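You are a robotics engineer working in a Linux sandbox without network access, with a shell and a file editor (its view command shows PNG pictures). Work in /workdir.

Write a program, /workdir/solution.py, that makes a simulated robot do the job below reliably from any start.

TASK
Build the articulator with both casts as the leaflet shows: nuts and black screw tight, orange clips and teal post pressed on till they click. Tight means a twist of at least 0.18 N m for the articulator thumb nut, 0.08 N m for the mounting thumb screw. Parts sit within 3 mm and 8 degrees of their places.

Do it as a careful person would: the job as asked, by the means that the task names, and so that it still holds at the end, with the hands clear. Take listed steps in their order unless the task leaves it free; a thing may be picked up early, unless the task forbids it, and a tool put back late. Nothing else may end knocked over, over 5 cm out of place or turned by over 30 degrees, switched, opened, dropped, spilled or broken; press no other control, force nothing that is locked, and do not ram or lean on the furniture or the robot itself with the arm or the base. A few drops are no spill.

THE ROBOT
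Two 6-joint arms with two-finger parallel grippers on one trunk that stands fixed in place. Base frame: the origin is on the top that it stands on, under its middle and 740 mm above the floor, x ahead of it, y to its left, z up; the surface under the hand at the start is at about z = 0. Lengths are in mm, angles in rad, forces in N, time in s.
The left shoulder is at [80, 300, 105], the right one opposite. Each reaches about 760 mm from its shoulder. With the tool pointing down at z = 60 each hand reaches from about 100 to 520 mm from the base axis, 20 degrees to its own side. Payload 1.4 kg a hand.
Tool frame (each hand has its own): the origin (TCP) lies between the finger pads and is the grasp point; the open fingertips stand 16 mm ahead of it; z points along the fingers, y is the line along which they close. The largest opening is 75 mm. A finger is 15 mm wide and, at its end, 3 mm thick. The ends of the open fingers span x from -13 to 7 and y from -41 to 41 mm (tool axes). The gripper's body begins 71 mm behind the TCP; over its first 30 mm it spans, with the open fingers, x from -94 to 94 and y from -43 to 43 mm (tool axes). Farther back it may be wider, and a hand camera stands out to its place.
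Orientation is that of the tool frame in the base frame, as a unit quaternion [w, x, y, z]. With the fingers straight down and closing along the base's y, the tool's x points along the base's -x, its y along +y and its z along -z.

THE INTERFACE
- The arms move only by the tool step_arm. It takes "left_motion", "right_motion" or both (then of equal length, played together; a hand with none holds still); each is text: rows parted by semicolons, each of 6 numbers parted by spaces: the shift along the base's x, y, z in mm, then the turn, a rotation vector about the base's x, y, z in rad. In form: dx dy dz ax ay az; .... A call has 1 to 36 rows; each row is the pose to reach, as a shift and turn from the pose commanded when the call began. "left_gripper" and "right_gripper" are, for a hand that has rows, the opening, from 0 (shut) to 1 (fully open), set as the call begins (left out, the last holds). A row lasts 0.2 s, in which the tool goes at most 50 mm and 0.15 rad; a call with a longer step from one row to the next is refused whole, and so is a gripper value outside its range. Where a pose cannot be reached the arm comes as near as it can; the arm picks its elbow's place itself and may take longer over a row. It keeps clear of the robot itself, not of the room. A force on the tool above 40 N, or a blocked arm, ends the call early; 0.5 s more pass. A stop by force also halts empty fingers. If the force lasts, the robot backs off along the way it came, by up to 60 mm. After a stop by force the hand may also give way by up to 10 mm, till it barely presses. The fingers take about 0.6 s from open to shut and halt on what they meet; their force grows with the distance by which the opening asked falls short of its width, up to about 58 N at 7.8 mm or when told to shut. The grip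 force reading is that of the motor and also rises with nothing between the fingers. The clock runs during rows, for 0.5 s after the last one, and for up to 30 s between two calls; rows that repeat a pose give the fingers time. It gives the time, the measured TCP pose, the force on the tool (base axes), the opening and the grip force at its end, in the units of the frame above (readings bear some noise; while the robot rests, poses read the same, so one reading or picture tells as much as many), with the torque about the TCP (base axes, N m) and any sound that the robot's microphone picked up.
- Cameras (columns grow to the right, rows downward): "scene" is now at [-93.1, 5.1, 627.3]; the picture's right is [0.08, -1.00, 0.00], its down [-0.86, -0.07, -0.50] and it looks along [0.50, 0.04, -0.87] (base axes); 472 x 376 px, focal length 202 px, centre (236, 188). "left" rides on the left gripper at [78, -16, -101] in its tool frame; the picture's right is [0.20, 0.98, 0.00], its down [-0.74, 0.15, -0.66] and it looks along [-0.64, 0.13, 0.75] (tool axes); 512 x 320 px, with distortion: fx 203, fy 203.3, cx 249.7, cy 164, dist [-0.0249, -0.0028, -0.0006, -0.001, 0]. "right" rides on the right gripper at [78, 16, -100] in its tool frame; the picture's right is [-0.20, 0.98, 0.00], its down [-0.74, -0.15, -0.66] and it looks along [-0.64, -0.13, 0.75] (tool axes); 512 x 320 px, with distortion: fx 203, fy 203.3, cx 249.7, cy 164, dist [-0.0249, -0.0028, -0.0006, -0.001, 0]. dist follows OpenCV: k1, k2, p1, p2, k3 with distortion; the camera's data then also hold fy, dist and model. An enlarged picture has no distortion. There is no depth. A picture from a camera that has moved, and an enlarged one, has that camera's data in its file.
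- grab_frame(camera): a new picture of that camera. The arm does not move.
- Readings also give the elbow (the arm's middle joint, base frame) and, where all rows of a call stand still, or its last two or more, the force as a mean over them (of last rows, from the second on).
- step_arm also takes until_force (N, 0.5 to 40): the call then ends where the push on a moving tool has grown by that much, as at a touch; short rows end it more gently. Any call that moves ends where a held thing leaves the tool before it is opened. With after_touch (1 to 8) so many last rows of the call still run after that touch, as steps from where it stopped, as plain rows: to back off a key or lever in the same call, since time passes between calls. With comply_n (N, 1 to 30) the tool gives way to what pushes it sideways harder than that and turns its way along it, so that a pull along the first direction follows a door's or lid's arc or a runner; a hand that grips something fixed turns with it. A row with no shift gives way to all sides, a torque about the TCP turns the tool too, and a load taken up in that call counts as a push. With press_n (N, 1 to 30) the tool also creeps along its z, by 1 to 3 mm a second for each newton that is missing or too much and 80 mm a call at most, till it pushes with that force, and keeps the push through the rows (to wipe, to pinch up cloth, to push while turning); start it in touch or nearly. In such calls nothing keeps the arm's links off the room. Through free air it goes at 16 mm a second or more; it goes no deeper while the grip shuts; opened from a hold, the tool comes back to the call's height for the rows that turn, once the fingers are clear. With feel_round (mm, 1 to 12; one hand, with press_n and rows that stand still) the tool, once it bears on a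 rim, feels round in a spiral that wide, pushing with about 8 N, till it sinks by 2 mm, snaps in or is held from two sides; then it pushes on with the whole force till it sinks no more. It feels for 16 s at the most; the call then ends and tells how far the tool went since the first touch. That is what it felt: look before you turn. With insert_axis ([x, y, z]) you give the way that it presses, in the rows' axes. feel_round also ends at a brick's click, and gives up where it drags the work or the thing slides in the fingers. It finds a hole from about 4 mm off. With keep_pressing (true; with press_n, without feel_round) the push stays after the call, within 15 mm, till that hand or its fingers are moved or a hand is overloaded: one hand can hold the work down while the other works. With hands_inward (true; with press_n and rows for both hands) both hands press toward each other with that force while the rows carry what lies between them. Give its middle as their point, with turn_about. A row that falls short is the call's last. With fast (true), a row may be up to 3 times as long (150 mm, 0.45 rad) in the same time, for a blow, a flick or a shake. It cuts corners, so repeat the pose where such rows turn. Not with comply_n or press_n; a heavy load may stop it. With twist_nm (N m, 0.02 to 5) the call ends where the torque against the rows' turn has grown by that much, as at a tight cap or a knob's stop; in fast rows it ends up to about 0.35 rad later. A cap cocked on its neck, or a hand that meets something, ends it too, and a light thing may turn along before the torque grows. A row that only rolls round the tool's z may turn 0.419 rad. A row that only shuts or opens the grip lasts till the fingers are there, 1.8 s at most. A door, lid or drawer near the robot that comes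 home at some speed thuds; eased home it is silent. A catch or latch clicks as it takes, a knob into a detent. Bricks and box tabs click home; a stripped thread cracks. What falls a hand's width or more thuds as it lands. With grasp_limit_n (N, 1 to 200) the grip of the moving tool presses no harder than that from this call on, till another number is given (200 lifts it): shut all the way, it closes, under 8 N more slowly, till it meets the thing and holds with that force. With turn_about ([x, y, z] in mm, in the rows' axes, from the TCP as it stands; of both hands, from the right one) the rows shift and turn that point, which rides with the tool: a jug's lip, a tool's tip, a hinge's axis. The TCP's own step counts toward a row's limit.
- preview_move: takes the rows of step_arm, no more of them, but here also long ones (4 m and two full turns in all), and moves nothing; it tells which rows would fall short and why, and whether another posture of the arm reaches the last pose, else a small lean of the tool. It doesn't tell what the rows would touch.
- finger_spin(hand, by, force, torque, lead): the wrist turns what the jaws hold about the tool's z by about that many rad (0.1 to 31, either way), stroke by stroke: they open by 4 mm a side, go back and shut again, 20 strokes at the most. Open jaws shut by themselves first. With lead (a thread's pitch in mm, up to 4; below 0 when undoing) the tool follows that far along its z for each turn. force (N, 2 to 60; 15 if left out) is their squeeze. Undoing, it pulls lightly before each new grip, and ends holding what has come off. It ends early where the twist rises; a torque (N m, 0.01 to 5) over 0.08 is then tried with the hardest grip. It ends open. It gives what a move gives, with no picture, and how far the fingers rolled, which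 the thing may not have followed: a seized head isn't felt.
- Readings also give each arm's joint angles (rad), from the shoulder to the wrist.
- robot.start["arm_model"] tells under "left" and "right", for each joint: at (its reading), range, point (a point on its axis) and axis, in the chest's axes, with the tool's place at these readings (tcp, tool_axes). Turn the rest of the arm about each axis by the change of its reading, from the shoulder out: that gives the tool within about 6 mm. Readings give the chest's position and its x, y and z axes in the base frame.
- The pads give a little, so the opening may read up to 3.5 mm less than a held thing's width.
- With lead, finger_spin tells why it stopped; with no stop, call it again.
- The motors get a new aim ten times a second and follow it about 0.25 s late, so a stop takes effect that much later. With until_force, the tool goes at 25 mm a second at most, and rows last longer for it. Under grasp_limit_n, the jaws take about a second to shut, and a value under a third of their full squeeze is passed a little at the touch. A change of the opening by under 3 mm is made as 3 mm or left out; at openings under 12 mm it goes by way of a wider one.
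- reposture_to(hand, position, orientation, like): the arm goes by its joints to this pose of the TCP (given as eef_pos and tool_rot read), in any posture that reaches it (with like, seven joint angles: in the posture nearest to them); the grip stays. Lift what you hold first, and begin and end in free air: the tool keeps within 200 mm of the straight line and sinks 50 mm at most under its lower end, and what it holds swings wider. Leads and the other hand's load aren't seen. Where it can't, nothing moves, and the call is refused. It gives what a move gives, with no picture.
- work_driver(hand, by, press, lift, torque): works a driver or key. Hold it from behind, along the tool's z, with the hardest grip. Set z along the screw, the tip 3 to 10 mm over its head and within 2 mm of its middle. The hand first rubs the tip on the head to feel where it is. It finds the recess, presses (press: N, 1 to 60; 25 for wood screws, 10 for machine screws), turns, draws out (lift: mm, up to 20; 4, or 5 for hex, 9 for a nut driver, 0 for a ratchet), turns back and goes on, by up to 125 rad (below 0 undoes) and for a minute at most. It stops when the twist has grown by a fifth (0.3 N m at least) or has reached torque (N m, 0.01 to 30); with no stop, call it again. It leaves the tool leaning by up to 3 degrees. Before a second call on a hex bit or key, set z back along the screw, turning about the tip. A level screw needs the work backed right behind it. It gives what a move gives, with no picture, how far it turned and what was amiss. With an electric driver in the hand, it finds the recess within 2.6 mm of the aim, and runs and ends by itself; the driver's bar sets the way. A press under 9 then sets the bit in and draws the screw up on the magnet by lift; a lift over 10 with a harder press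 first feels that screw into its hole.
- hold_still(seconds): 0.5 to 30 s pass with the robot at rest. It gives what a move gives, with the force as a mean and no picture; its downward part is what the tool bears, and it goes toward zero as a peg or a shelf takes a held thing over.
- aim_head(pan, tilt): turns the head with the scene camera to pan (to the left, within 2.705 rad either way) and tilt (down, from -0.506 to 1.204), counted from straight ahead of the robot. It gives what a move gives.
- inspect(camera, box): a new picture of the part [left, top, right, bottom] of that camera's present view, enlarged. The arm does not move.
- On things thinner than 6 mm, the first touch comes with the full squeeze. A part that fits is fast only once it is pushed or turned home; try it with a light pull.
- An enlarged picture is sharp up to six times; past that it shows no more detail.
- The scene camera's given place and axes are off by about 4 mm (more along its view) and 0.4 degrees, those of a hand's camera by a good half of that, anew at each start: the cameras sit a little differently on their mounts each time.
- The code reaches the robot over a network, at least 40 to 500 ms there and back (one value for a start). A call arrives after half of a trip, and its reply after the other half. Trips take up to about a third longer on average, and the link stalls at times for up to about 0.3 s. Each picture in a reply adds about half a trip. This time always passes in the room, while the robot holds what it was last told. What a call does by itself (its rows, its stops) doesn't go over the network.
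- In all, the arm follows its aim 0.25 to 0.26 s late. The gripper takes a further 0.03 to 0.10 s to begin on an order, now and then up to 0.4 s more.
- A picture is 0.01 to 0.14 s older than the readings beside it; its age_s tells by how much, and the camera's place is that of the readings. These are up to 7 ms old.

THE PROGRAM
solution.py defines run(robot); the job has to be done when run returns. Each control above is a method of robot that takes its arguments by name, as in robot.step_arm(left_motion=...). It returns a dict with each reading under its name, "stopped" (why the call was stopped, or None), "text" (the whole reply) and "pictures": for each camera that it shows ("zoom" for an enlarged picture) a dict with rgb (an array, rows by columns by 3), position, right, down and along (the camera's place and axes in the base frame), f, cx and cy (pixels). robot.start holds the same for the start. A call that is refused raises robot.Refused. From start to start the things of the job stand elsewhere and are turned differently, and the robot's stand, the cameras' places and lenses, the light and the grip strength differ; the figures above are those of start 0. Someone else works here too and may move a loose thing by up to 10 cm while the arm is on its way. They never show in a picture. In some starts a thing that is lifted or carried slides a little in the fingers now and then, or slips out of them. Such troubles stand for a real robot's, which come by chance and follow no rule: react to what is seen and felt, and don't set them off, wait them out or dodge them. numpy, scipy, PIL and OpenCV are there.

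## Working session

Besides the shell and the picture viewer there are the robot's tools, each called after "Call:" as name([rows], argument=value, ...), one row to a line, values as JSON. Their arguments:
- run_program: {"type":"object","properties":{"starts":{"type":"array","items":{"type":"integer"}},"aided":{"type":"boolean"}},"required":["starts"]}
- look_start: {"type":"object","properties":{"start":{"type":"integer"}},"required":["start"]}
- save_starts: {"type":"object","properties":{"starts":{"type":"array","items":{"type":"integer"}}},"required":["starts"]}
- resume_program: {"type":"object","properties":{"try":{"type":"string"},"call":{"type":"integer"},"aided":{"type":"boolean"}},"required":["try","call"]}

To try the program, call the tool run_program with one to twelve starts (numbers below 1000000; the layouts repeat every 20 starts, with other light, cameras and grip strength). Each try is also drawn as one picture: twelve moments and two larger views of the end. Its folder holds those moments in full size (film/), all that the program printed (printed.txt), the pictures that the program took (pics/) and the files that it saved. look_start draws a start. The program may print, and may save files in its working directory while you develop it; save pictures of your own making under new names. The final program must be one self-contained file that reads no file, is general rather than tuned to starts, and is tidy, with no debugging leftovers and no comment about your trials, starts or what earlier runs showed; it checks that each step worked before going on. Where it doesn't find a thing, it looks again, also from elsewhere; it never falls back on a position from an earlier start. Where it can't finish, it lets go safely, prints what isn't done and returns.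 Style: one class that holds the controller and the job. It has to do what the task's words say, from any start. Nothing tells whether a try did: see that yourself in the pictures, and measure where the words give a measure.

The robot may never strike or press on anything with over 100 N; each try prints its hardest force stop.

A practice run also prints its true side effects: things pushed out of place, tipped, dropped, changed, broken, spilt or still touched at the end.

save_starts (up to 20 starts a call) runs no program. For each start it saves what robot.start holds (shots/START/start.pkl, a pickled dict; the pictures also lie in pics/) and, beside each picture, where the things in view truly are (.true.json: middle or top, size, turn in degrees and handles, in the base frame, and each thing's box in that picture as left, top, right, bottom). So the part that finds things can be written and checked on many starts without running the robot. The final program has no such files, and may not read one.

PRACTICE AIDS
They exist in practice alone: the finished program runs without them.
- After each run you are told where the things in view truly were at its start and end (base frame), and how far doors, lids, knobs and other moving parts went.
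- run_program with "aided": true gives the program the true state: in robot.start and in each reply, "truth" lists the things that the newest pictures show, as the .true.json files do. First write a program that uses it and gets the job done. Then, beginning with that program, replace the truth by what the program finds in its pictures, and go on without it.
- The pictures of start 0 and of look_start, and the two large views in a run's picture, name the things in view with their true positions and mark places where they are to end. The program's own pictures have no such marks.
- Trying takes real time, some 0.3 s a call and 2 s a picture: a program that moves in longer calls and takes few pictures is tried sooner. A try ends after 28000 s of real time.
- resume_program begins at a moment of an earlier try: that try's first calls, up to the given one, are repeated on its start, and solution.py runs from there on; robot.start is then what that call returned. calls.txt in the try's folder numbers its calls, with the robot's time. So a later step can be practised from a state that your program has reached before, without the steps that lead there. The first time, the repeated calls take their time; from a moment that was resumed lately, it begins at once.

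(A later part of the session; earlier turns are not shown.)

Call:
run_program(starts=[0], aided=true)

```text
start 0: the program ran to its end; ended at 8 s after 16 calls; force stops 0; side effects: none; picture: runs/003_start0/film.png
truly, at the start (base frame, mm): column sleeve middle [286.0, 215.0, 39.0], turned -90.0 degrees; column sleeve middle [286.0, 265.0, 39.0], turned -90.0 degrees; hinge bridge middle [233.0, 315.0, 26.0], turned 0.0 degrees; pin table middle [266.0, -395.0, 14.0], turned -90.0 degrees; lower mounting plate middle [186.0, -220.0, 16.0], turned -90.0 degrees; lower study cast middle [184.0, -310.0, 22.0], turned -90.0 degrees; upper study cast middle [270.0, -315.0, 25.0], turned -90.0 degrees; upper mounting plate middle [274.0, -225.0, 14.0], turned -90.0 degrees; upper arm middle [236.0, 385.0, 23.0], turned -90.0 degrees; incisal pin middle [191.0, 460.0, 56.0], turned -90.0 degrees; articulator thumb nut middle [344.0, -240.0, 16.0], turned -90.0 degrees; hinge clip middle [231.0, 210.0, 15.0], turned -90.0 degrees; articulator thumb nut middle [344.0, -305.0, 16.0], turned -90.0 degrees; hinge clip middle [231.0, 262.0, 15.0], turned -90.0 degrees; rest post middle [176.0, 230.0, 22.0], turned -90.0 degrees; articulator leaflet middle [519.0, -239.0, 133.0], turned -93.0 degrees
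truly, at the end (base frame, mm): column sleeve middle [286.0, 215.0, 39.0], turned -90.0 degrees; column sleeve middle [286.0, 265.0, 39.0], turned -90.0 degrees; hinge bridge middle [233.0, 315.0, 26.0], turned 0.0 degrees; pin table middle [266.0, -395.0, 14.0], turned -90.0 degrees; lower mounting plate middle [186.0, -220.0, 16.0], turned -90.0 degrees; lower study cast middle [184.0, -310.0, 22.0], turned -90.0 degrees; wax bite middle [182.0, -398.0, 13.0], turned -90.0 degrees; upper study cast middle [270.0, -315.0, 25.0], turned -90.0 degrees; upper mounting plate middle [274.0, -225.0, 14.0], turned -90.0 degrees; upper arm middle [236.0, 385.0, 23.0], turned -90.0 degrees; articulator thumb nut middle [344.0, -240.0, 16.0], turned -90.0 degrees; hinge clip middle [231.0, 210.0, 15.0], turned -90.0 degrees; articulator thumb nut middle [344.0, -305.0, 16.0], turned -90.0 degrees; hinge clip middle [231.0, 262.0, 15.0], turned -90.0 degrees; rest post middle [176.0, 230.0, 22.0], turned -90.0 degrees; articulator leaflet middle [519.0, -239.0, 133.0], turned -93.0 degrees
e: [0.03, -0.07, 0.03]
left_gripper_width: 75.1
left_grip_force: 0.0
left_joint angles: [-0.312, 0.293, 0.0, 1.346, 1.497, 1.571, -0.312]
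left_elbow: [152.0, 330.1, 357.9]
right_eef_pos: [357.0, -384.0, 158.5]
right_tool_rot: [0.0, 0.0, 1.0, 0.0]
right_wrist_force: [1.3, -0.4, 0.1]
right_ft_torque: [0.0, -0.06, 0.02]
right_gripper_width: 75.1
right_grip_force: 0.1
right_joint angles: [-0.241, 0.318, 0.0, 1.321, 1.501, 1.571, -0.241]
right_elbow: [160.0, -324.2, 356.0]
right hand out of reach, approached as far as the arm can: row 5 (row 5: joint 4 at its end (1 is at the shoulder); short by 30.0 mm and 0.0 rad)
left joints allow a turn about the tool's z of: [1.745, -2.443]
right joints allow a turn about the tool's z of: [2.443, -1.745]
chest position: [-0.0, -0.2, 104.8]
chest axes: [[1.0, 0.0, 0.0], [0.0, 1.0, 0.0], [0.0, 0.0, 1.0]]
head pan, tilt: [0.077, 1.049]
dict_keys(['stopped', 'text', 'time', 'left_eef_pos', 'left_tool_rot', 'left_wrist_force', 'left_ft_torque', 'left_gripper_width', 'left_grip_force', 'left_joint angles', 'left_elbow', 'right_eef_pos', 'right_tool_rot', 'right_wrist_force', 'right_ft_torque', 'right_gripper_width', 'right_grip_force', 'right_joint angles', 'right_elbow', 'right hand out of reach, approached as far as the arm can', "left joints allow a turn about the tool's z of", "right joints allow a turn about the tool's z of", 'chest position', 'chest axes', 'head pan, tilt', 'truth', 'pictures'])
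time: 3.1
left_eef_pos: [345.1, 406.6, 160.4]
left_tool_rot: [0.002, 0.0, 1.0, 0.001]
left_wrist_force: [-0.4, 0.7, -1.7]
left_ft_torque: [0.03, -0.03, -0.01]
left_gripper_width: 75.1
left_grip_force: 0.0
left_joint angles: [-0.314, 0.293, 0.0, 1.346, 1.497, 1.571, -0.312]
left_elbow: [152.0, 330.1, 357.9]
right_eef_pos: [357.0, -383.9, 158.5]
right_tool_rot: [0.0, 0.0, 1.0, 0.0]
right_wrist_force: [1.5, 0.4, -0.4]
right_ft_torque: [-0.02, -0.07, -0.02]
right_gripper_width: 75.1
right_grip_force: 0.2
right_joint angles: [-0.241, 0.318, 0.0, 1.321, 1.501, 1.571, -0.241]
right_elbow: [160.0, -324.2, 356.0]
chest position: [-0.0, -0.2, 104.8]
chest axes: [[1.0, 0.0, 0.0], [0.0, 1.0, 0.0], [0.0, 0.0, 1.0]]
head pan, tilt: [-0.349, 0.7]
taken
2.95 times; it has an f, cx and cy of its own {'position': array([-79.3, -29.4, 654.4]), 'right': array([-0.3427, -0.9394,  0.    ]), 'down': array([-0.6045,  0.2205, -0.7655]), 'along': array([ 0.7191, -0.2623, -0.6435]), 'f': 596.4, 'cx': 244.8, 'cy': 196.8, 'age_s': 0.086, 'rgb': (376, 472, 3)}
```

```bash
cd /workdir; ls -R runs/003_start0; cat runs/003_start0/calls.txt; cat runs/003_start0/printed.txt | head -40
```

```text
runs/003_start0:
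calls.txt
film
film.png
pics
printed.txt
solution.py

runs/003_start0/film:
00_0s.png
01_0s.png
02_3s.png
03_3s.png
04_3s.png
05_3s.png
06_7s.png
07_7s.png
08_7s.png
09_7s.png
10_8s.png
11_8s.png

runs/003_start0/pics:
000_left.json
000_left.png
000_right.json
000_right.png
000_scene.json
000_scene.png
003_scene.json
003_scene.png
004_zoom.json
004_zoom.png
005_zoom.json
005_zoom.png
006_zoom.json
006_zoom.png
007_zoom.json
007_zoom.png
008_zoom.json
008_zoom.png
009_zoom.json
009_zoom.png
010_zoom.json
010_zoom.png
012_scene.json
012_scene.png
013_zoom.json
013_zoom.png
014_zoom.json
014_zoom.png
015_zoom.json
015_zoom.png
016_zoom.json
016_zoom.png
1 1.6 s step_arm
2 3.1 s aim_head
3 3.3 s grab_frame
4 3.6 s inspect
5 3.8 s inspect
6 4.1 s inspect
7 4.4 s inspect
8 4.7 s inspect
9 5.0 s inspect
10 5.2 s inspect
11 6.8 s aim_head
12 6.9 s grab_frame
13 7.2 s inspect
14 7.5 s inspect
15 7.8 s inspect
16 8.1 s inspect
time: 1.6
left_eef_pos: [344.9, 406.4, 160.3]
left_tool_rot: [0.002, 0.0, 1.0, 0.001]
left_wrist_force: [0.3, 0.0, -1.2]
left_ft_torque: [0.03, -0.07, 0.03]
left_gripper_width: 75.1
left_grip_force: 0.0
left_joint angles: [-0.312, 0.293, 0.0, 1.346, 1.497, 1.571, -0.312]
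left_elbow: [152.0, 330.1, 357.9]
right_eef_pos: [357.0, -384.0, 158.5]
right_tool_rot: [0.0, 0.0, 1.0, 0.0]
right_wrist_force: [1.3, -0.4, 0.1]
right_ft_torque: [0.0, -0.06, 0.02]
right_gripper_width: 75.1
right_grip_force: 0.1
right_joint angles: [-0.241, 0.318, 0.0, 1.321, 1.501, 1.571, -0.241]
right_elbow: [160.0, -324.2, 356.0]
right hand out of reach, approached as far as the arm can: row 5 (row 5: joint 4 at its end (1 is at the shoulder); short by 30.0 mm and 0.0 rad)
left joints allow a turn about the tool's z of: [1.745, -2.443]
right joints allow a turn about the tool's z of: [2.443, -1.745]
chest position: [-0.0, -0.2, 104.8]
chest axes: [[1.0, 0.0, 0.0], [0.0, 1.0, 0.0], [0.0, 0.0, 1.0]]
head pan, tilt: [0.077, 1.049]
dict_keys(['stopped', 'text', 'time', 'left_eef_pos', 'left_tool_rot', 'left_wrist_force', 'left_ft_torque', 'left_gripper_width', 'left_grip_force', 'left_joint angles', 'left_elbow', 'right_eef_pos', 'right_tool_rot', 'right_wrist_force', 'right_ft_torque', 'right_gripper_width', 'right_grip_force', 'right_joint angles', 'right_elbow', 'right hand out of reach, approached as far as the arm can', "left joints allow a turn about the tool's z of", "right joints allow a turn about the tool's z of", 'chest position', 'chest axes', 'head pan, tilt', 'truth', 'pictures'])
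time: 3.1
left_eef_pos: [345.1, 406.6, 160.4]
left_tool_rot: [0.002, 0.0, 1.0, 0.001]
left_wrist_force: [-0.4, 0.7, -1.7]
left_ft_torque: [0.03, -0.03, -0.01]
left_gripper_width: 75.1
left_grip_force: 0.0
left_joint angles: [-0.314, 0.293, 0.0, 1.346, 1.497, 1.571, -0.312]
left_elbow: [152.0, 330.1, 357.9]
right_eef_pos: [357.0, -383.9, 158.5]
right_tool_rot: [0.0, 0.0, 1.0, 0.0]
right_wrist_force: [1.5, 0.4, -0.4]
right_ft_torque: [-0.02, -0.07, -0.02]
right_gripper_width: 75.1
right_grip_force: 0.2
right_joint angles: [-0.241, 0.318, 0.0, 1.321, 1.501, 1.571, -0.241]
```

View /workdir/runs/003_start0/film.png

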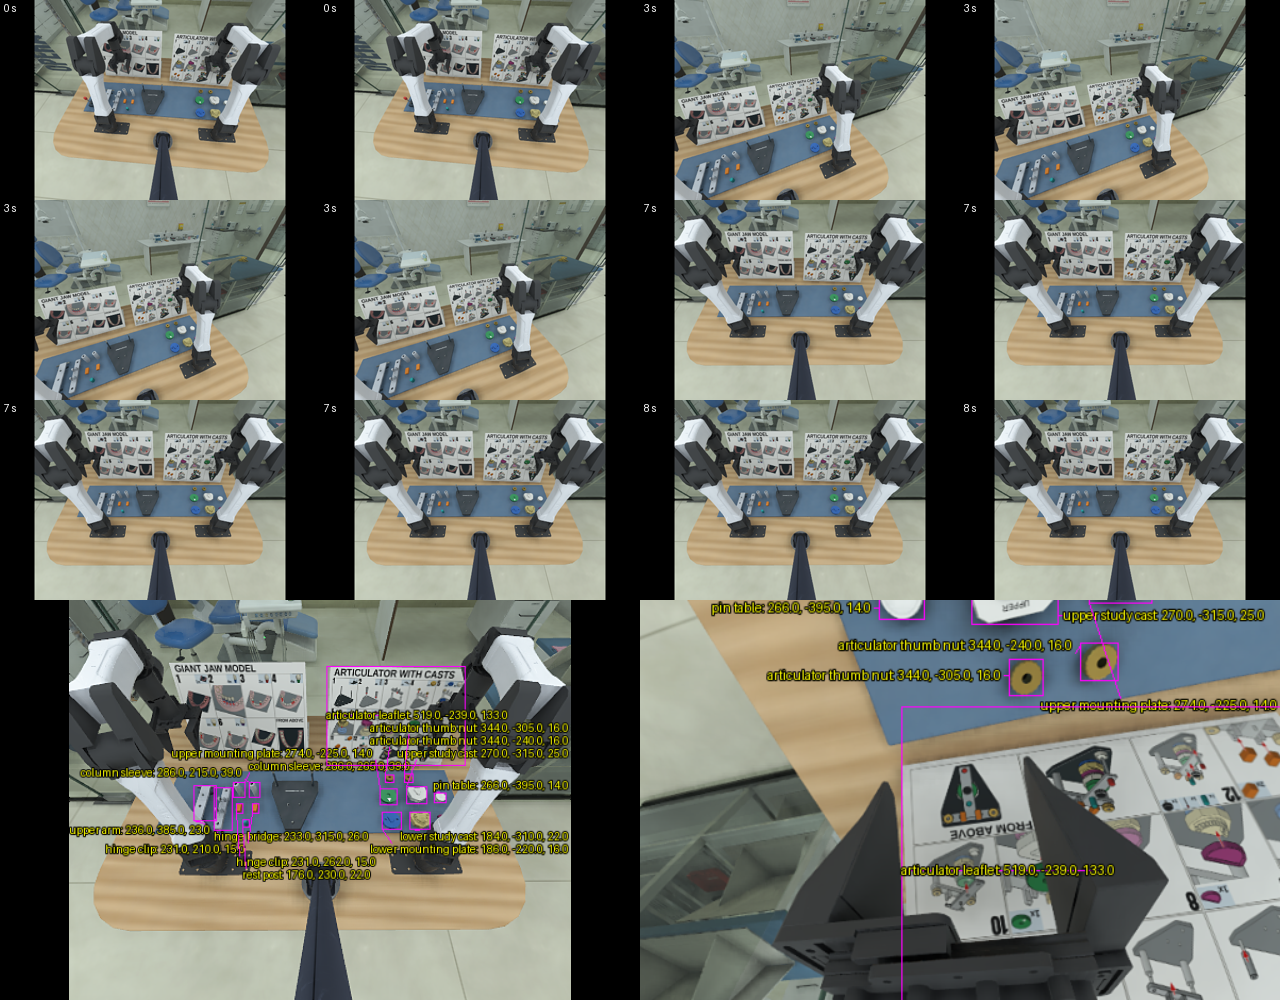

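```bash
cd /workdir; cat > dev/mont.py <<'EOF'
import sys
from PIL import Image, ImageDraw
# usage: mont.py out cols scale files...
out=sys.argv[1]; cols=int(sys.argv[2]); sc=float(sys.argv[3]); fs=sys.argv[4:]
ims=[Image.open(f).convert('RGB') for f in fs]
ims=[i.resize((int(i.width*sc),int(i.height*sc)),Image.LANCZOS) for i in ims]
w=max(i.width for i in ims); h=max(i.height for i in ims)
W=Image.new('RGB',(w*cols,h*((len(ims)+cols-1)//cols)))
for k,(i,f) in enumerate(zip(ims,fs)):
    d=ImageDraw.Draw(i); d.rectangle([0,0,120,12],fill=(0,0,0)); d.text((1,1),f.split('/')[-1][:-4],fill=(255,255,0))
    W.paste(i,((k%cols)*w,(k//cols)*h))
W.save(out)
EOF
P=runs/003_start0/pics; python3 dev/mont.py pics/m.png 3 1.4 $P/005_zoom.png $P/007_zoom.png $P/009_zoom.png $P/006_zoom.png $P/008_zoom.png $P/010_zoom.png; python3 dev/mont.py pics/m2.png 2 1.8 $P/013_zoom.png $P/014_zoom.png $P/015_zoom.png $P/016_zoom.png
```

```text
(no output)
```

View /workdir/pics/m.png

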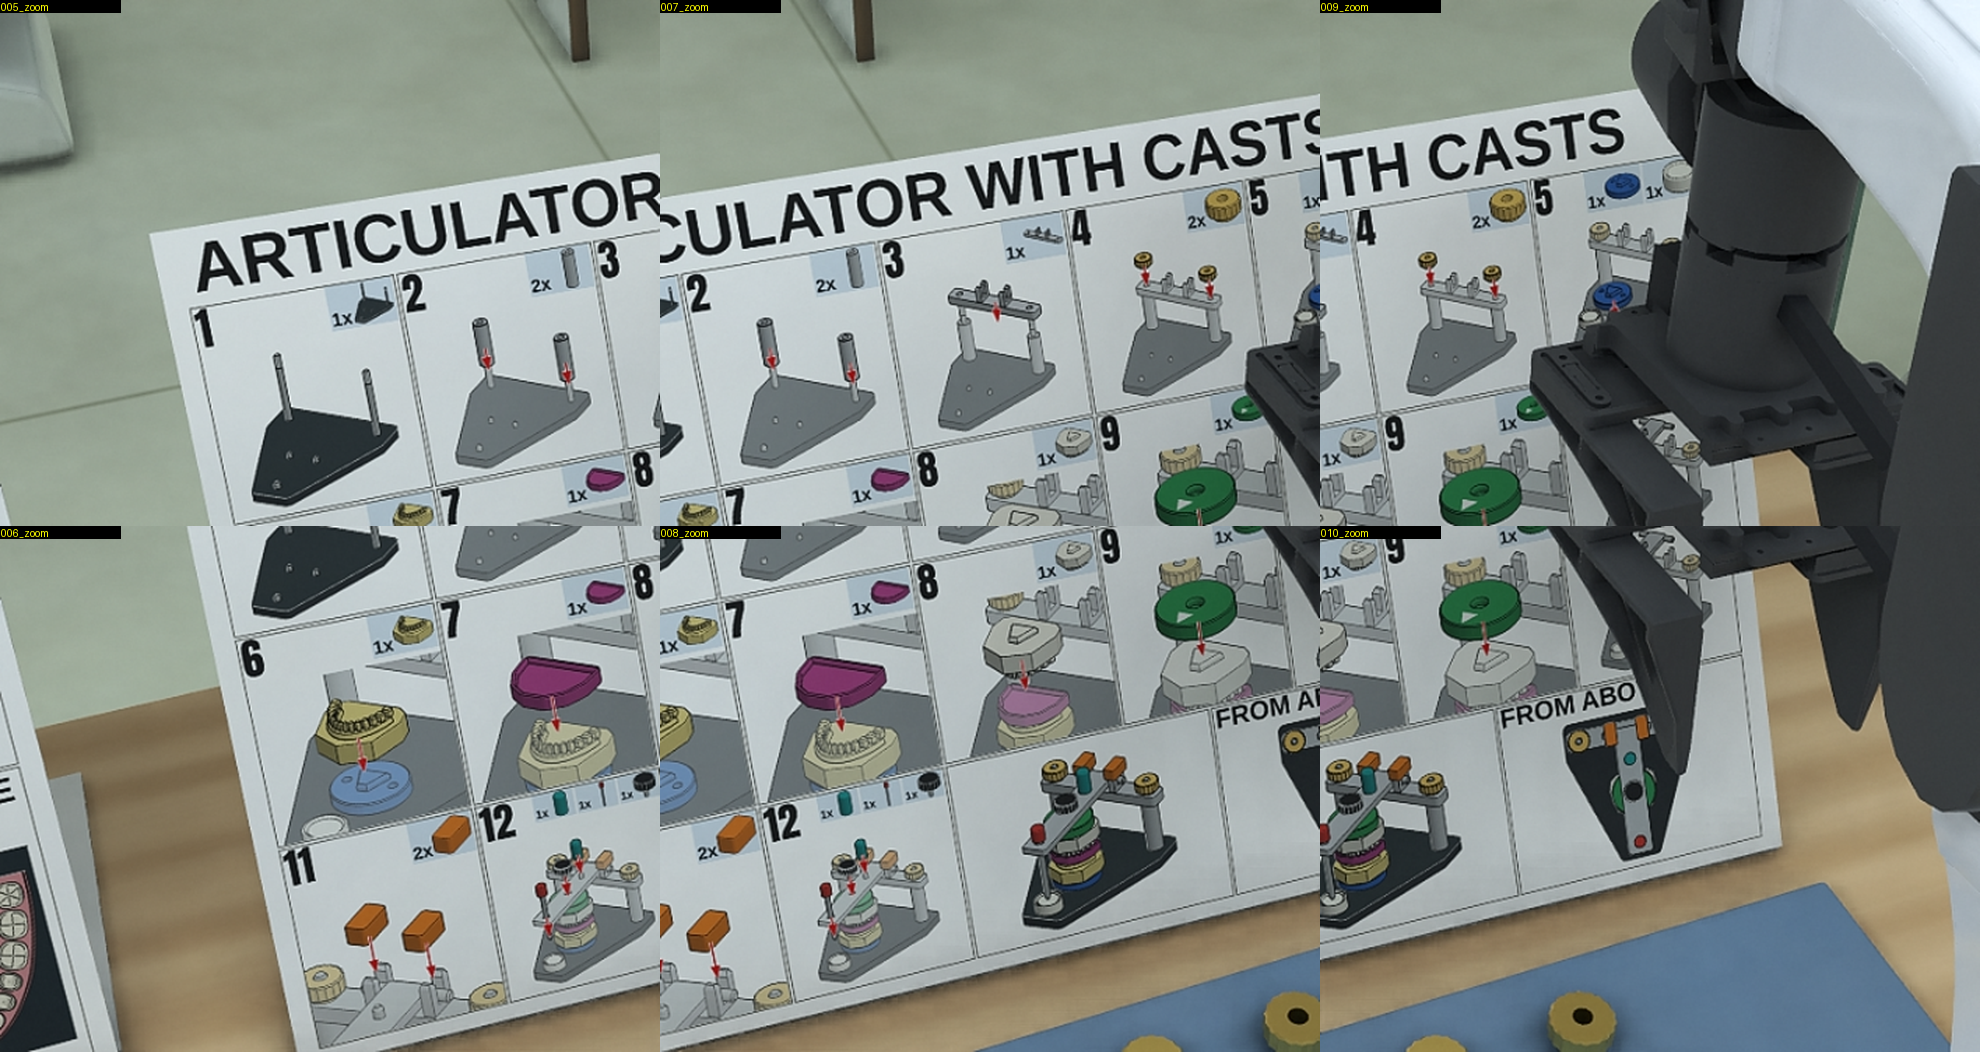

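View /workdir/pics/m2.png

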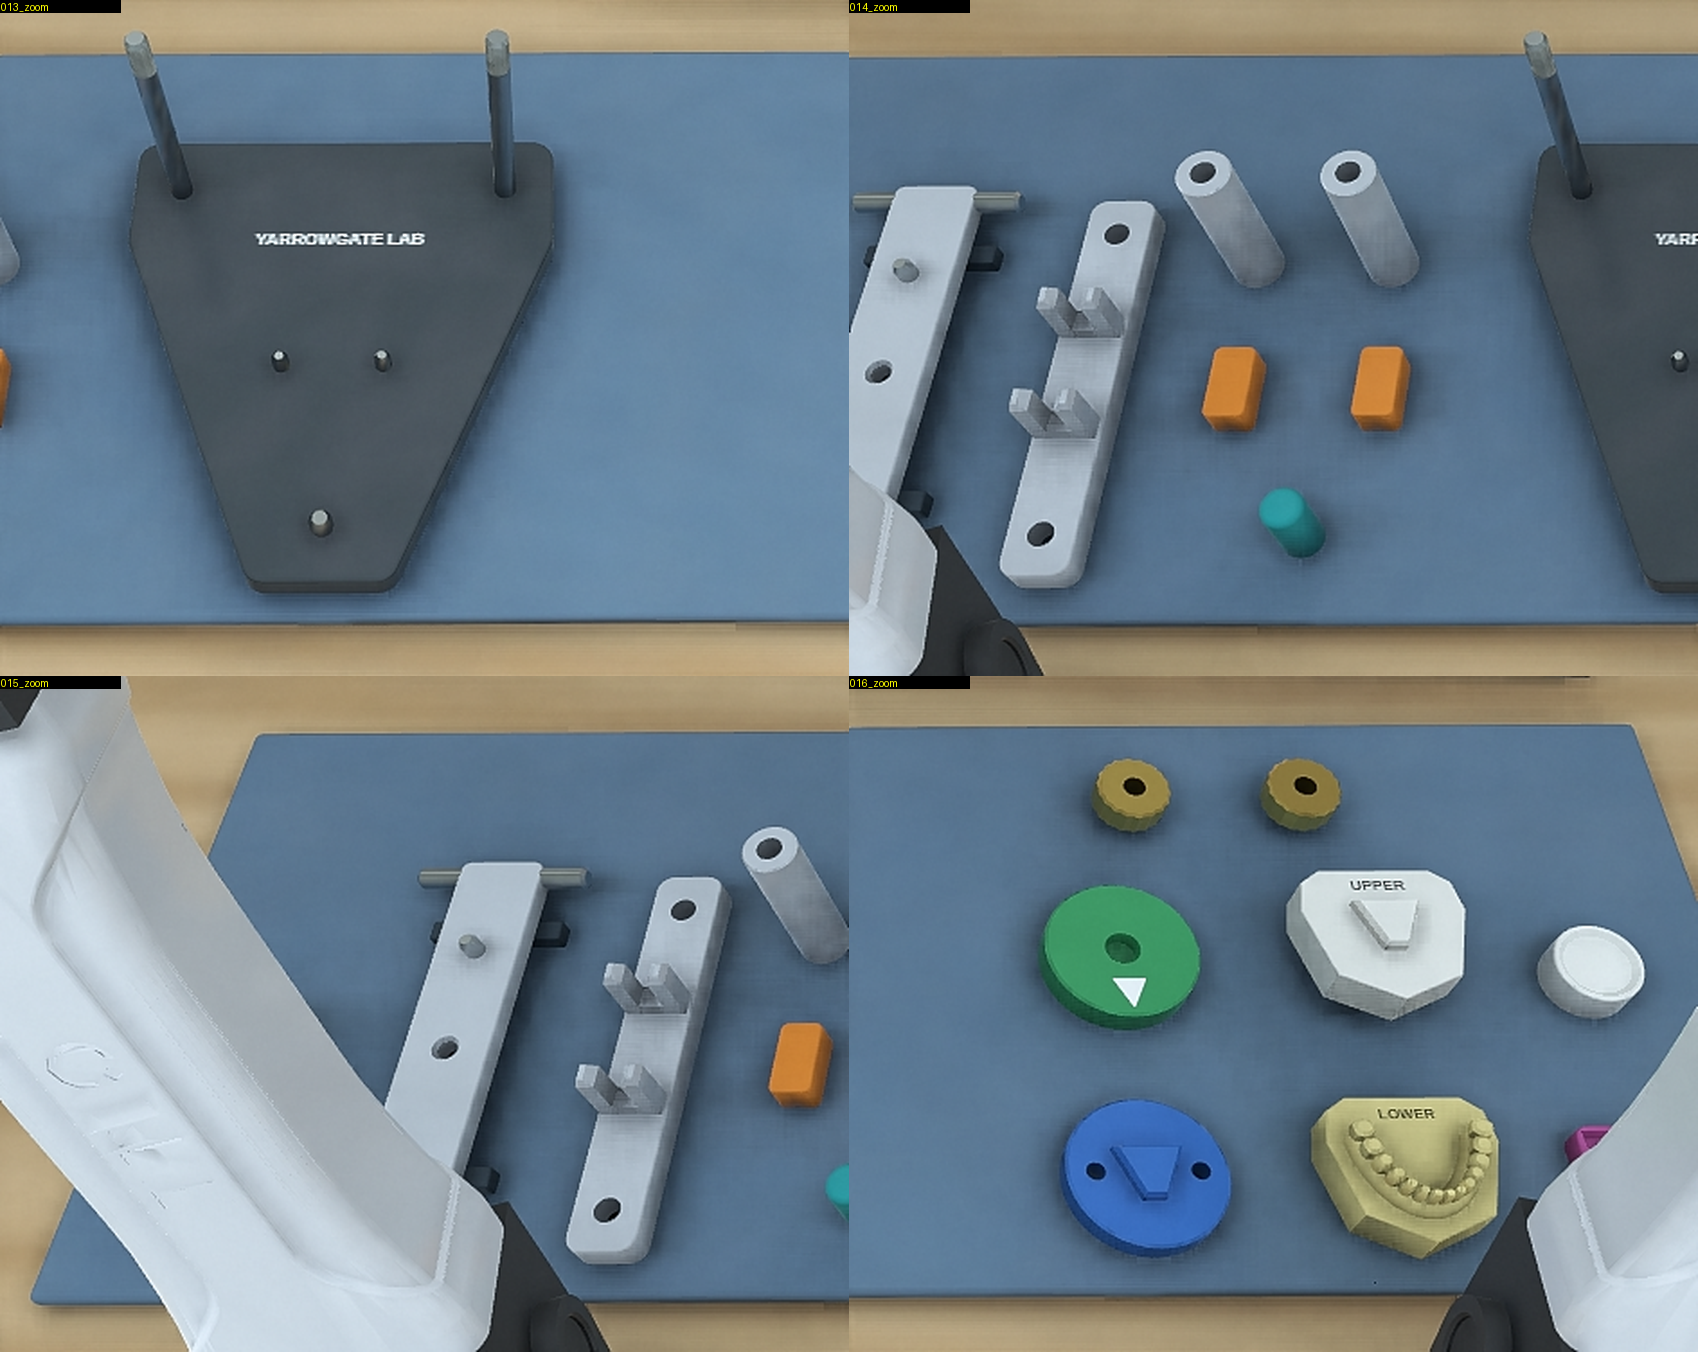

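```bash
cd /workdir; cat > dev/kin.py <<'EOF'
import numpy as np
from scipy.spatial.transform import Rotation as Rot
J=[0,1,3,4,5,6]
def rv(v): return Rot.from_rotvec(v).as_matrix()
def logR(R): return Rot.from_matrix(R).as_rotvec()
def quat2R(q): return Rot.from_quat([q[1],q[2],q[3],q[0]]).as_matrix()
def pose(R,p):
    T=np.eye(4); T[:3,:3]=R; T[:3,3]=p; return T
def toolR(yaw=0,tilt=0,roll=0):
    return rv([0,0,np.radians(yaw)])@rv([0,-np.radians(tilt),0])@rv([np.radians(roll),0,0])@np.diag([-1.,1,-1])
class Arm:
    def __init__(s,start,side):
        m=start['arm_model'][side]; c=np.array(start['chest position'])
        s.at=np.array(m['at'])[J]; s.rng=np.array(m['range'])[J]
        s.pt=np.array(m['point'])[J]+c; a=np.array(m['axis'])[J]; s.ax=a/np.linalg.norm(a,axis=1)[:,None]
        s.T0=pose(Rot.from_matrix(np.array(m['tool_axes']).T).as_matrix(),np.array(m['tcp'])+c)
    def fk(s,q,jac=False):
        T=np.eye(4); P=[];A=[]
        for i in range(6):
            P.append(T[:3,:3]@s.pt[i]+T[:3,3]); A.append(T[:3,:3]@s.ax[i])
            R=rv(s.ax[i]*(q[i]-s.at[i])); T=T@pose(R,s.pt[i]-R@s.pt[i])
        T=T@s.T0
        if not jac: return T
        P=np.array(P);A=np.array(A)
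        return T,np.vstack([np.cross(A,T[:3,3]-P).T,A.T]),P,A
    def ik(s,T,q=None):
        q=s.at.copy() if q is None else np.array(q,float)
        for _ in range(60):
            F,Jm,_,_=s.fk(q,True)
            e=np.r_[T[:3,3]-F[:3,3],200*logR(T[:3,:3]@F[:3,:3].T)]
            if np.linalg.norm(e)<1e-3: break
            Jm[3:]*=200
            d=np.linalg.solve(Jm.T@Jm+np.eye(6),Jm.T@e)
            q=q+d*min(1,0.4/np.abs(d).max())
        return q,np.linalg.norm(e),np.minimum(q-s.rng[:,0],s.rng[:,1]-q)
EOF
python3 - <<'EOF'
import sys; sys.path.insert(0,'dev')
from kin import *
import pickle
st=pickle.load(open('shots/0/start.pkl','rb'))
np.set_printoptions(precision=2,suppress=True)
L=Arm(st,'left');R=Arm(st,'right')
print(L.fk([-0.312, 0.293, 1.346, 1.497, 1.571, -0.312]))
print(R.fk([-0.241, 0.318, 1.321, 1.501, 1.571, -0.241]))
for s in range(5):
    st=pickle.load(open(f'shots/{s}/start.pkl','rb'));A=Arm(st,'left');print(A.fk([0,0,np.pi/2,np.pi/2,np.pi/2,0])[:3].ravel(),A.fk([0,0,np.pi/2,np.pi/2,np.pi/2,0],True)[2].ravel())
def maxz(A,x,y,yaw,tilt):
    q=None;best=None
    for z in range(20,330,5):
        q,e,m=A.ik(pose(toolR(yaw,tilt),[x,y,z]),q)
        if e<.1 and m.min()>0.0: best=(best[0] if best else z,z)
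    return best
for (x,y) in [(320,115),(320,-5),(240,55),(170,55)]:
    for nm,A,yaws in (('L',L,(-90,-45,0)),('R',R,(0,45,90))):
        print((x,y),nm,[(yw,t,maxz(A,x,y,yw,t)) for yw in yaws for t in (0,15,30)])
EOF
```

```text
[[ -1.     0.     0.01 345.44]
 [  0.     1.     0.   406.1 ]
 [ -0.01   0.    -1.   160.2 ]
 [  0.     0.     0.     1.  ]]
[[  -1.      0.      0.    357.29]
 [   0.      1.     -0.   -384.17]
 [  -0.     -0.     -1.    158.42]
 [   0.      0.      0.      1.  ]]
[ -1.     0.    -0.   281.02   0.     1.     0.   299.84   0.     0.
  -1.   188.52] [ 60.   299.8   63.9   80.   299.73 104.8   80.03 299.78 368.83 325.01
 299.76 428.85 364.49 299.81 354.87 324.94 299.76 319.53]
[ -1.     0.     0.   280.93   0.     1.     0.   299.87  -0.     0.
  -1.   188.6 ] [ 59.9  299.9   64.    79.9  299.84 104.9   79.88 299.84 368.93 324.92
 299.9  428.96 364.35 299.86 354.94 324.86 299.85 319.63]
[ -1.     0.    -0.   281.13   0.     1.     0.   299.97   0.     0.
  -1.   188.76] [ 60.2  300.    64.1   80.2  299.93 105.    80.21 299.95 369.02 325.23
 300.03 429.02 364.65 299.97 355.01 325.16 300.01 319.7 ]
[ -1.    -0.     0.   280.94  -0.     1.     0.   300.14  -0.     0.
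  -1.   188.74] [ 59.9  300.1   64.1   79.9  300.03 105.    79.89 300.06 368.99 324.86
 300.08 429.01 364.38 300.13 354.99 324.91 300.12 319.7 ]
[ -1.    -0.    -0.   280.93  -0.     1.    -0.   299.79   0.    -0.
  -1.   188.77] [ 59.9  299.8   64.1   79.9  299.75 105.    79.89 299.78 369.08 324.9
 299.73 428.98 364.41 299.81 355.07 324.92 299.81 319.77]
(320, 115) L [(-90, 0, (20, 165)), (-90, 15, (20, 205)), (-90, 30, (20, 240)), (-45, 0, (20, 160)), (-45, 15, (20, 230)), (-45, 30, (20, 300)), (0, 0, (20, 160)), (0, 15, (20, 220)), (0, 30, (20, 275))]
(320, 115) R [(0, 0, None), (0, 15, (20, 85)), (0, 30, (20, 145)), (45, 0, None), (45, 15, (20, 110)), (45, 30, (20, 210)), (90, 0, None), (90, 15, (20, 105)), (90, 30, (20, 195))]
(320, -5) L [(-90, 0, (20, 115)), (-90, 15, (20, 185)), (-90, 30, (20, 250)), (-45, 0, (20, 110)), (-45, 15, (20, 200)), (-45, 30, (20, 280)), (0, 0, (20, 120)), (0, 15, (20, 180)), (0, 30, (20, 230))]
(320, -5) R [(0, 0, (20, 125)), (0, 15, (20, 185)), (0, 30, (20, 235)), (45, 0, (20, 115)), (45, 15, (20, 205)), (45, 30, (20, 285)), (90, 0, (20, 125)), (90, 15, (20, 190)), (90, 30, (20, 250))]
(240, 55) L [(-90, 0, (20, 165)), (-90, 15, (20, 220)), (-90, 30, (20, 275)), (-45, 0, (20, 165)), (-45, 15, (20, 235)), (-45, 30, (20, 300)), (0, 0, (20, 170)), (0, 15, (20, 210)), (0, 30, (20, 245))]
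(240, 55) R [(0, 0, (20, 130)), (0, 15, (20, 165)), (0, 30, (20, 200)), (45, 0, (20, 115)), (45, 15, (20, 200)), (45, 30, (20, 275)), (90, 0, (20, 115)), (90, 15, (20, 195)), (90, 30, (20, 270))]
(170, 55) L [(-90, 0, (20, 175)), (-90, 15, (20, 230)), (-90, 30, (20, 290)), (-45, 0, (20, 175)), (-45, 15, (20, 230)), (-45, 30, (20, 295)), (0, 0, (20, 175)), (0, 15, (20, 200)), (0, 30, (20, 215))]
(170, 55) R [(0, 0, (20, 150)), (0, 15, (20, 170)), (0, 30, (20, 185)), (45, 0, (20, 135)), (45, 15, (20, 205)), (45, 30, (20, 275)), (90, 0, (20, 135)), (90, 15, (20, 210)), (90, 30, (20, 285))]
```

```bash
cd /workdir; cat > dev/base.py <<'EOF'
import pickle
np.set_printoptions(precision=2,suppress=True,linewidth=200)
class Bot:
    def __init__(s,robot):
        s.r=robot; s.last=robot.start; s.arm={k:Arm(robot.start,k) for k in('left','right')} if 'arm_model' in robot.start else None
        s.log=[]; s.cmd={k:s.read(k) for k in('left','right')}
    def read(s,h): return pose(quat2R(s.last[h+'_tool_rot']),s.last[h+'_eef_pos'])
    def q(s,h): return np.array(s.last[h+'_joint angles'])[J]
    def call(s,name,**kw):
        r=getattr(s.r,name)(**kw)
        if 'left_eef_pos' in r: s.last=r
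        s.log.append((name,kw,dict(r),dict((k,v) for k,v in s.last.items() if k!='pictures')))
        return r
    def rel(s,h,d,w=(0,0,0),speed=25,hold=0,**kw):
        d=np.array(d,float);w=np.array(w,float)
        n=int(max(1,np.ceil(np.linalg.norm(d)/speed),np.ceil(np.linalg.norm(w)/0.12)))
        rows=[np.r_[d,w]*(i+1)/n for i in range(n)]+[np.r_[d,w]]*hold
        kw[h+'_motion']="; ".join(" ".join(f"{v:.4f}" for v in r) for r in rows)
        if 'grip' in kw: kw[h+'_gripper']=kw.pop('grip')
        return s.call('step_arm',**kw)
    def goto(s,h,T,it=1,**kw):
        for i in range(it):
            C=s.read(h)
            r=s.rel(h,T[:3,3]-C[:3,3],logR(T[:3,:3]@C[:3,:3].T),**kw)
            C=s.read(h)
            print(h,'err',C[:3,3]-T[:3,3],np.degrees(logR(C[:3,:3]@T[:3,:3].T)),r['stopped'],[k for k in r if 'reach' in k],s.last[h+'_wrist_force'])
    def save(s,name='log.pkl'): pickle.dump(s.log,open(name,'wb'))
def proj(p,P):
    d=np.array(P)-p['position']; z=d@p['along']
    return p['cx']+p['f']*(d@p['right'])/z, p['cy']+p['f']*(d@p['down'])/z
EOF
cat > dev/exp1.py <<'EOF'
def run(robot):
    b=Bot(robot)
    def look(h,pts,half=45):
        p=b.call('grab_frame',camera=h)['pictures'][h]
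        for P in pts:
            u,v=proj(p,P); u=np.clip(u,half,511-half); v=np.clip(v,half*.625,319-half*.625)
            b.call('inspect',camera=h,box=[int(u-half),int(v-half*.625),int(u+half),int(v+half*.625)])
    b.goto('left',pose(toolR(0,0),[380,300,150]),2)
    b.goto('right',pose(toolR(0,0),[380,-300,150]),2)
    b.goto('right',pose(toolR(0,0),[280,-300,120]),2); look('right',[[184,-310,20],[270,-315,25]],90)
    b.goto('right',pose(toolR(0,0),[220,-380,100]),2); look('right',[[182,-398,20],[266,-395,15]],70)
    b.goto('right',pose(toolR(0,0),[220,-260,100]),2); look('right',[[186,-220,20],[184,-310,20]],70)
    b.goto('left',pose(toolR(0,0),[280,300,150]),2); look('left',[[233,315,20]],120)
    b.goto('left',pose(toolR(0,0),[240,440,150]),2); look('left',[[191,460,60]],100)
    b.goto('left',pose(toolR(0,0),[240,240,150]),2); look('left',[[231,240,20]],80)
    b.goto('left',pose(toolR(-45,0),[240,100,150]),2); look('left',[[240,55,20]],120)
    b.call('grab_frame',camera='scene')
    b.save()
EOF
cat dev/kin.py dev/base.py dev/exp1.py > solution.py
```

```text
(no output)
```

Call:
run_program(starts=[0], aided=true)

```text
start 0: the program ran to its end; ended at 29 s after 36 calls; force stops 0; side effects: none; picture: runs/004_start0/film.png
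truly, at the start (base frame, mm): column sleeve middle [286.0, 215.0, 39.0], turned -90.0 degrees; column sleeve middle [286.0, 265.0, 39.0], turned -90.0 degrees; hinge bridge middle [233.0, 315.0, 26.0], turned 0.0 degrees; pin table middle [266.0, -395.0, 14.0], turned -90.0 degrees; lower mounting plate middle [186.0, -220.0, 16.0], turned -90.0 degrees; lower study cast middle [184.0, -310.0, 22.0], turned -90.0 degrees; upper study cast middle [270.0, -315.0, 25.0], turned -90.0 degrees; upper mounting plate middle [274.0, -225.0, 14.0], turned -90.0 degrees; upper arm middle [236.0, 385.0, 23.0], turned -90.0 degrees; incisal pin middle [191.0, 460.0, 56.0], turned -90.0 degrees; articulator thumb nut middle [344.0, -240.0, 16.0], turned -90.0 degrees; hinge clip middle [231.0, 210.0, 15.0], turned -90.0 degrees; articulator thumb nut middle [344.0, -305.0, 16.0], turned -90.0 degrees; hinge clip middle [231.0, 262.0, 15.0], turned -90.0 degrees; rest post middle [176.0, 230.0, 22.0], turned -90.0 degrees; articulator leaflet middle [519.0, -239.0, 133.0], turned -93.0 degrees
truly, at the end (base frame, mm): column sleeve middle [286.0, 215.0, 39.0], turned -90.0 degrees; column sleeve middle [286.0, 265.0, 39.0], turned -90.0 degrees; hinge bridge middle [233.0, 315.0, 26.0], turned 0.0 degrees; pin table middle [266.0, -395.0, 14.0], turned -90.0 degrees; lower mounting plate middle [186.0, -220.0, 16.0], turned -90.0 degrees; lower study cast middle [184.0, -310.0, 22.0], turned -90.0 degrees; wax bite middle [182.0, -398.0, 13.0], turned -90.0 degrees; upper study cast middle [270.0, -315.0, 25.0], turned -90.0 degrees; upper mounting plate middle [274.0, -225.0, 14.0], turned -90.0 degrees; upper arm middle [236.0, 385.0, 23.0], turned -90.0 degrees;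 incisal pin middle [191.0, 460.0, 56.0], turned -90.0 degrees; articulator thumb nut middle [344.0, -240.0, 16.0], turned -90.0 degrees; hinge clip middle [231.0, 210.0, 15.0], turned -90.0 degrees; articulator thumb nut middle [344.0, -305.0, 16.0], turned -90.0 degrees; hinge clip middle [231.0, 262.0, 15.0], turned -90.0 degrees; rest post middle [176.0, 230.0, 22.0], turned -90.0 degrees
left err [-0.2 -0.7 -2.2] [-0.34  0.46  0.11] None [] [-0.8, 0.0, -1.9]
left err [ 0.   0.2 -0.3] [0.   0.11 0.11] None [] [-1.3, -1.0, -1.2]
right err [ 0.2  1.7 -0.5] [0.11 0.   0.  ] None [] [3.1, 2.1, 1.2]
right err [-0.3  0.2 -1.1] [ 0.11  0.23 -0.11] None [] [0.5, 0.8, -0.6]
right err [ 0.2 -1.6  2.8] [-0.11  0.34  0.11] None [] [2.8, -0.8, 0.9]
right err [-0.1 -1.2 -1.1] [-0.11 -0.11  0.11] None [] [1.0, -0.4, 0.7]
right err [-2.8  1.7 -0.5] [-0.34  0.11  0.23] None [] [1.4, -0.2, 0.1]
right err [-1.  -0.2 -0.9] [ 0.11 -0.34 -0.46] None [] [-1.3, -0.1, 0.7]
right err [4.  1.5 0.4] [ 0.46 -0.34 -0.11] None [] [-0.7, -1.2, -0.1]
right err [ 1.3 -0.2  0.6] [0.46 0.   0.  ] None [] [-0.7, 0.2, -1.0]
left err [-1.2 -0.9  2.3] [0.   0.23 0.  ] None [] [0.8, 1.6, 0.1]
left err [0.5 1.  0.1] [ 0.23 -0.34  0.  ] None [] [2.7, 0.2, 0.7]
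left err [0.5 0.9 0.3] [ 0.46 -0.23 -0.23] None [] [-1.0, -1.8, -0.8]
left err [ 0.9  0.5 -0.1] [-0.11 -0.23 -0.11] None [] [-0.7, -0.3, -0.9]
left err [-2.1 -1.7  1.7] [-0.92  0.    0.34] None [] [-1.2, 0.8, -1.6]
left err [-0.6  1.2 -0.9] [0.23 0.34 0.  ] None [] [0.1, -0.2, -0.7]
left err [ 2.6  0.1 -1.2] [-0.26 -0.64  0.33] None [] [1.5, -2.4, 0.7]
left err [ 0.   0.5 -0.5] [ 0.36 -0.03 -0.18] None [] [-0.7, 0.5, -0.5]
```

```bash
cd /workdir; P=runs/004_start0/pics; ls runs/004_start0 $P | tr '\n' ' '; python3 dev/mont.py pics/m.png 3 1.25 $(ls $P/*.png | grep -v 000_ | head -9);  python3 dev/mont.py pics/m2.png 3 1.25 $(ls $P/*.png | grep -v 000_ | tail -n +10)
```

```text
runs/004_start0: calls.txt film film.png log.pkl pics printed.txt solution.py  runs/004_start0/pics: 000_left.json 000_left.png 000_right.json 000_right.png 000_scene.json 000_scene.png 008_right.json 008_right.png 009_zoom.json 009_zoom.png 010_zoom.json 010_zoom.png 013_right.json 013_right.png 014_zoom.json 014_zoom.png 015_zoom.json 015_zoom.png 019_right.json 019_right.png 020_zoom.json 020_zoom.png 021_zoom.json 021_zoom.png 025_left.json 025_left.png 026_zoom.json 026_zoom.png 029_left.json 029_left.png 030_zoom.json 030_zoom.png 034_left.json 034_left.png 035_zoom.json 035_zoom.png 038_left.json 038_left.png 039_zoom.json 039_zoom.png 041_scene.json 041_scene.png 
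```

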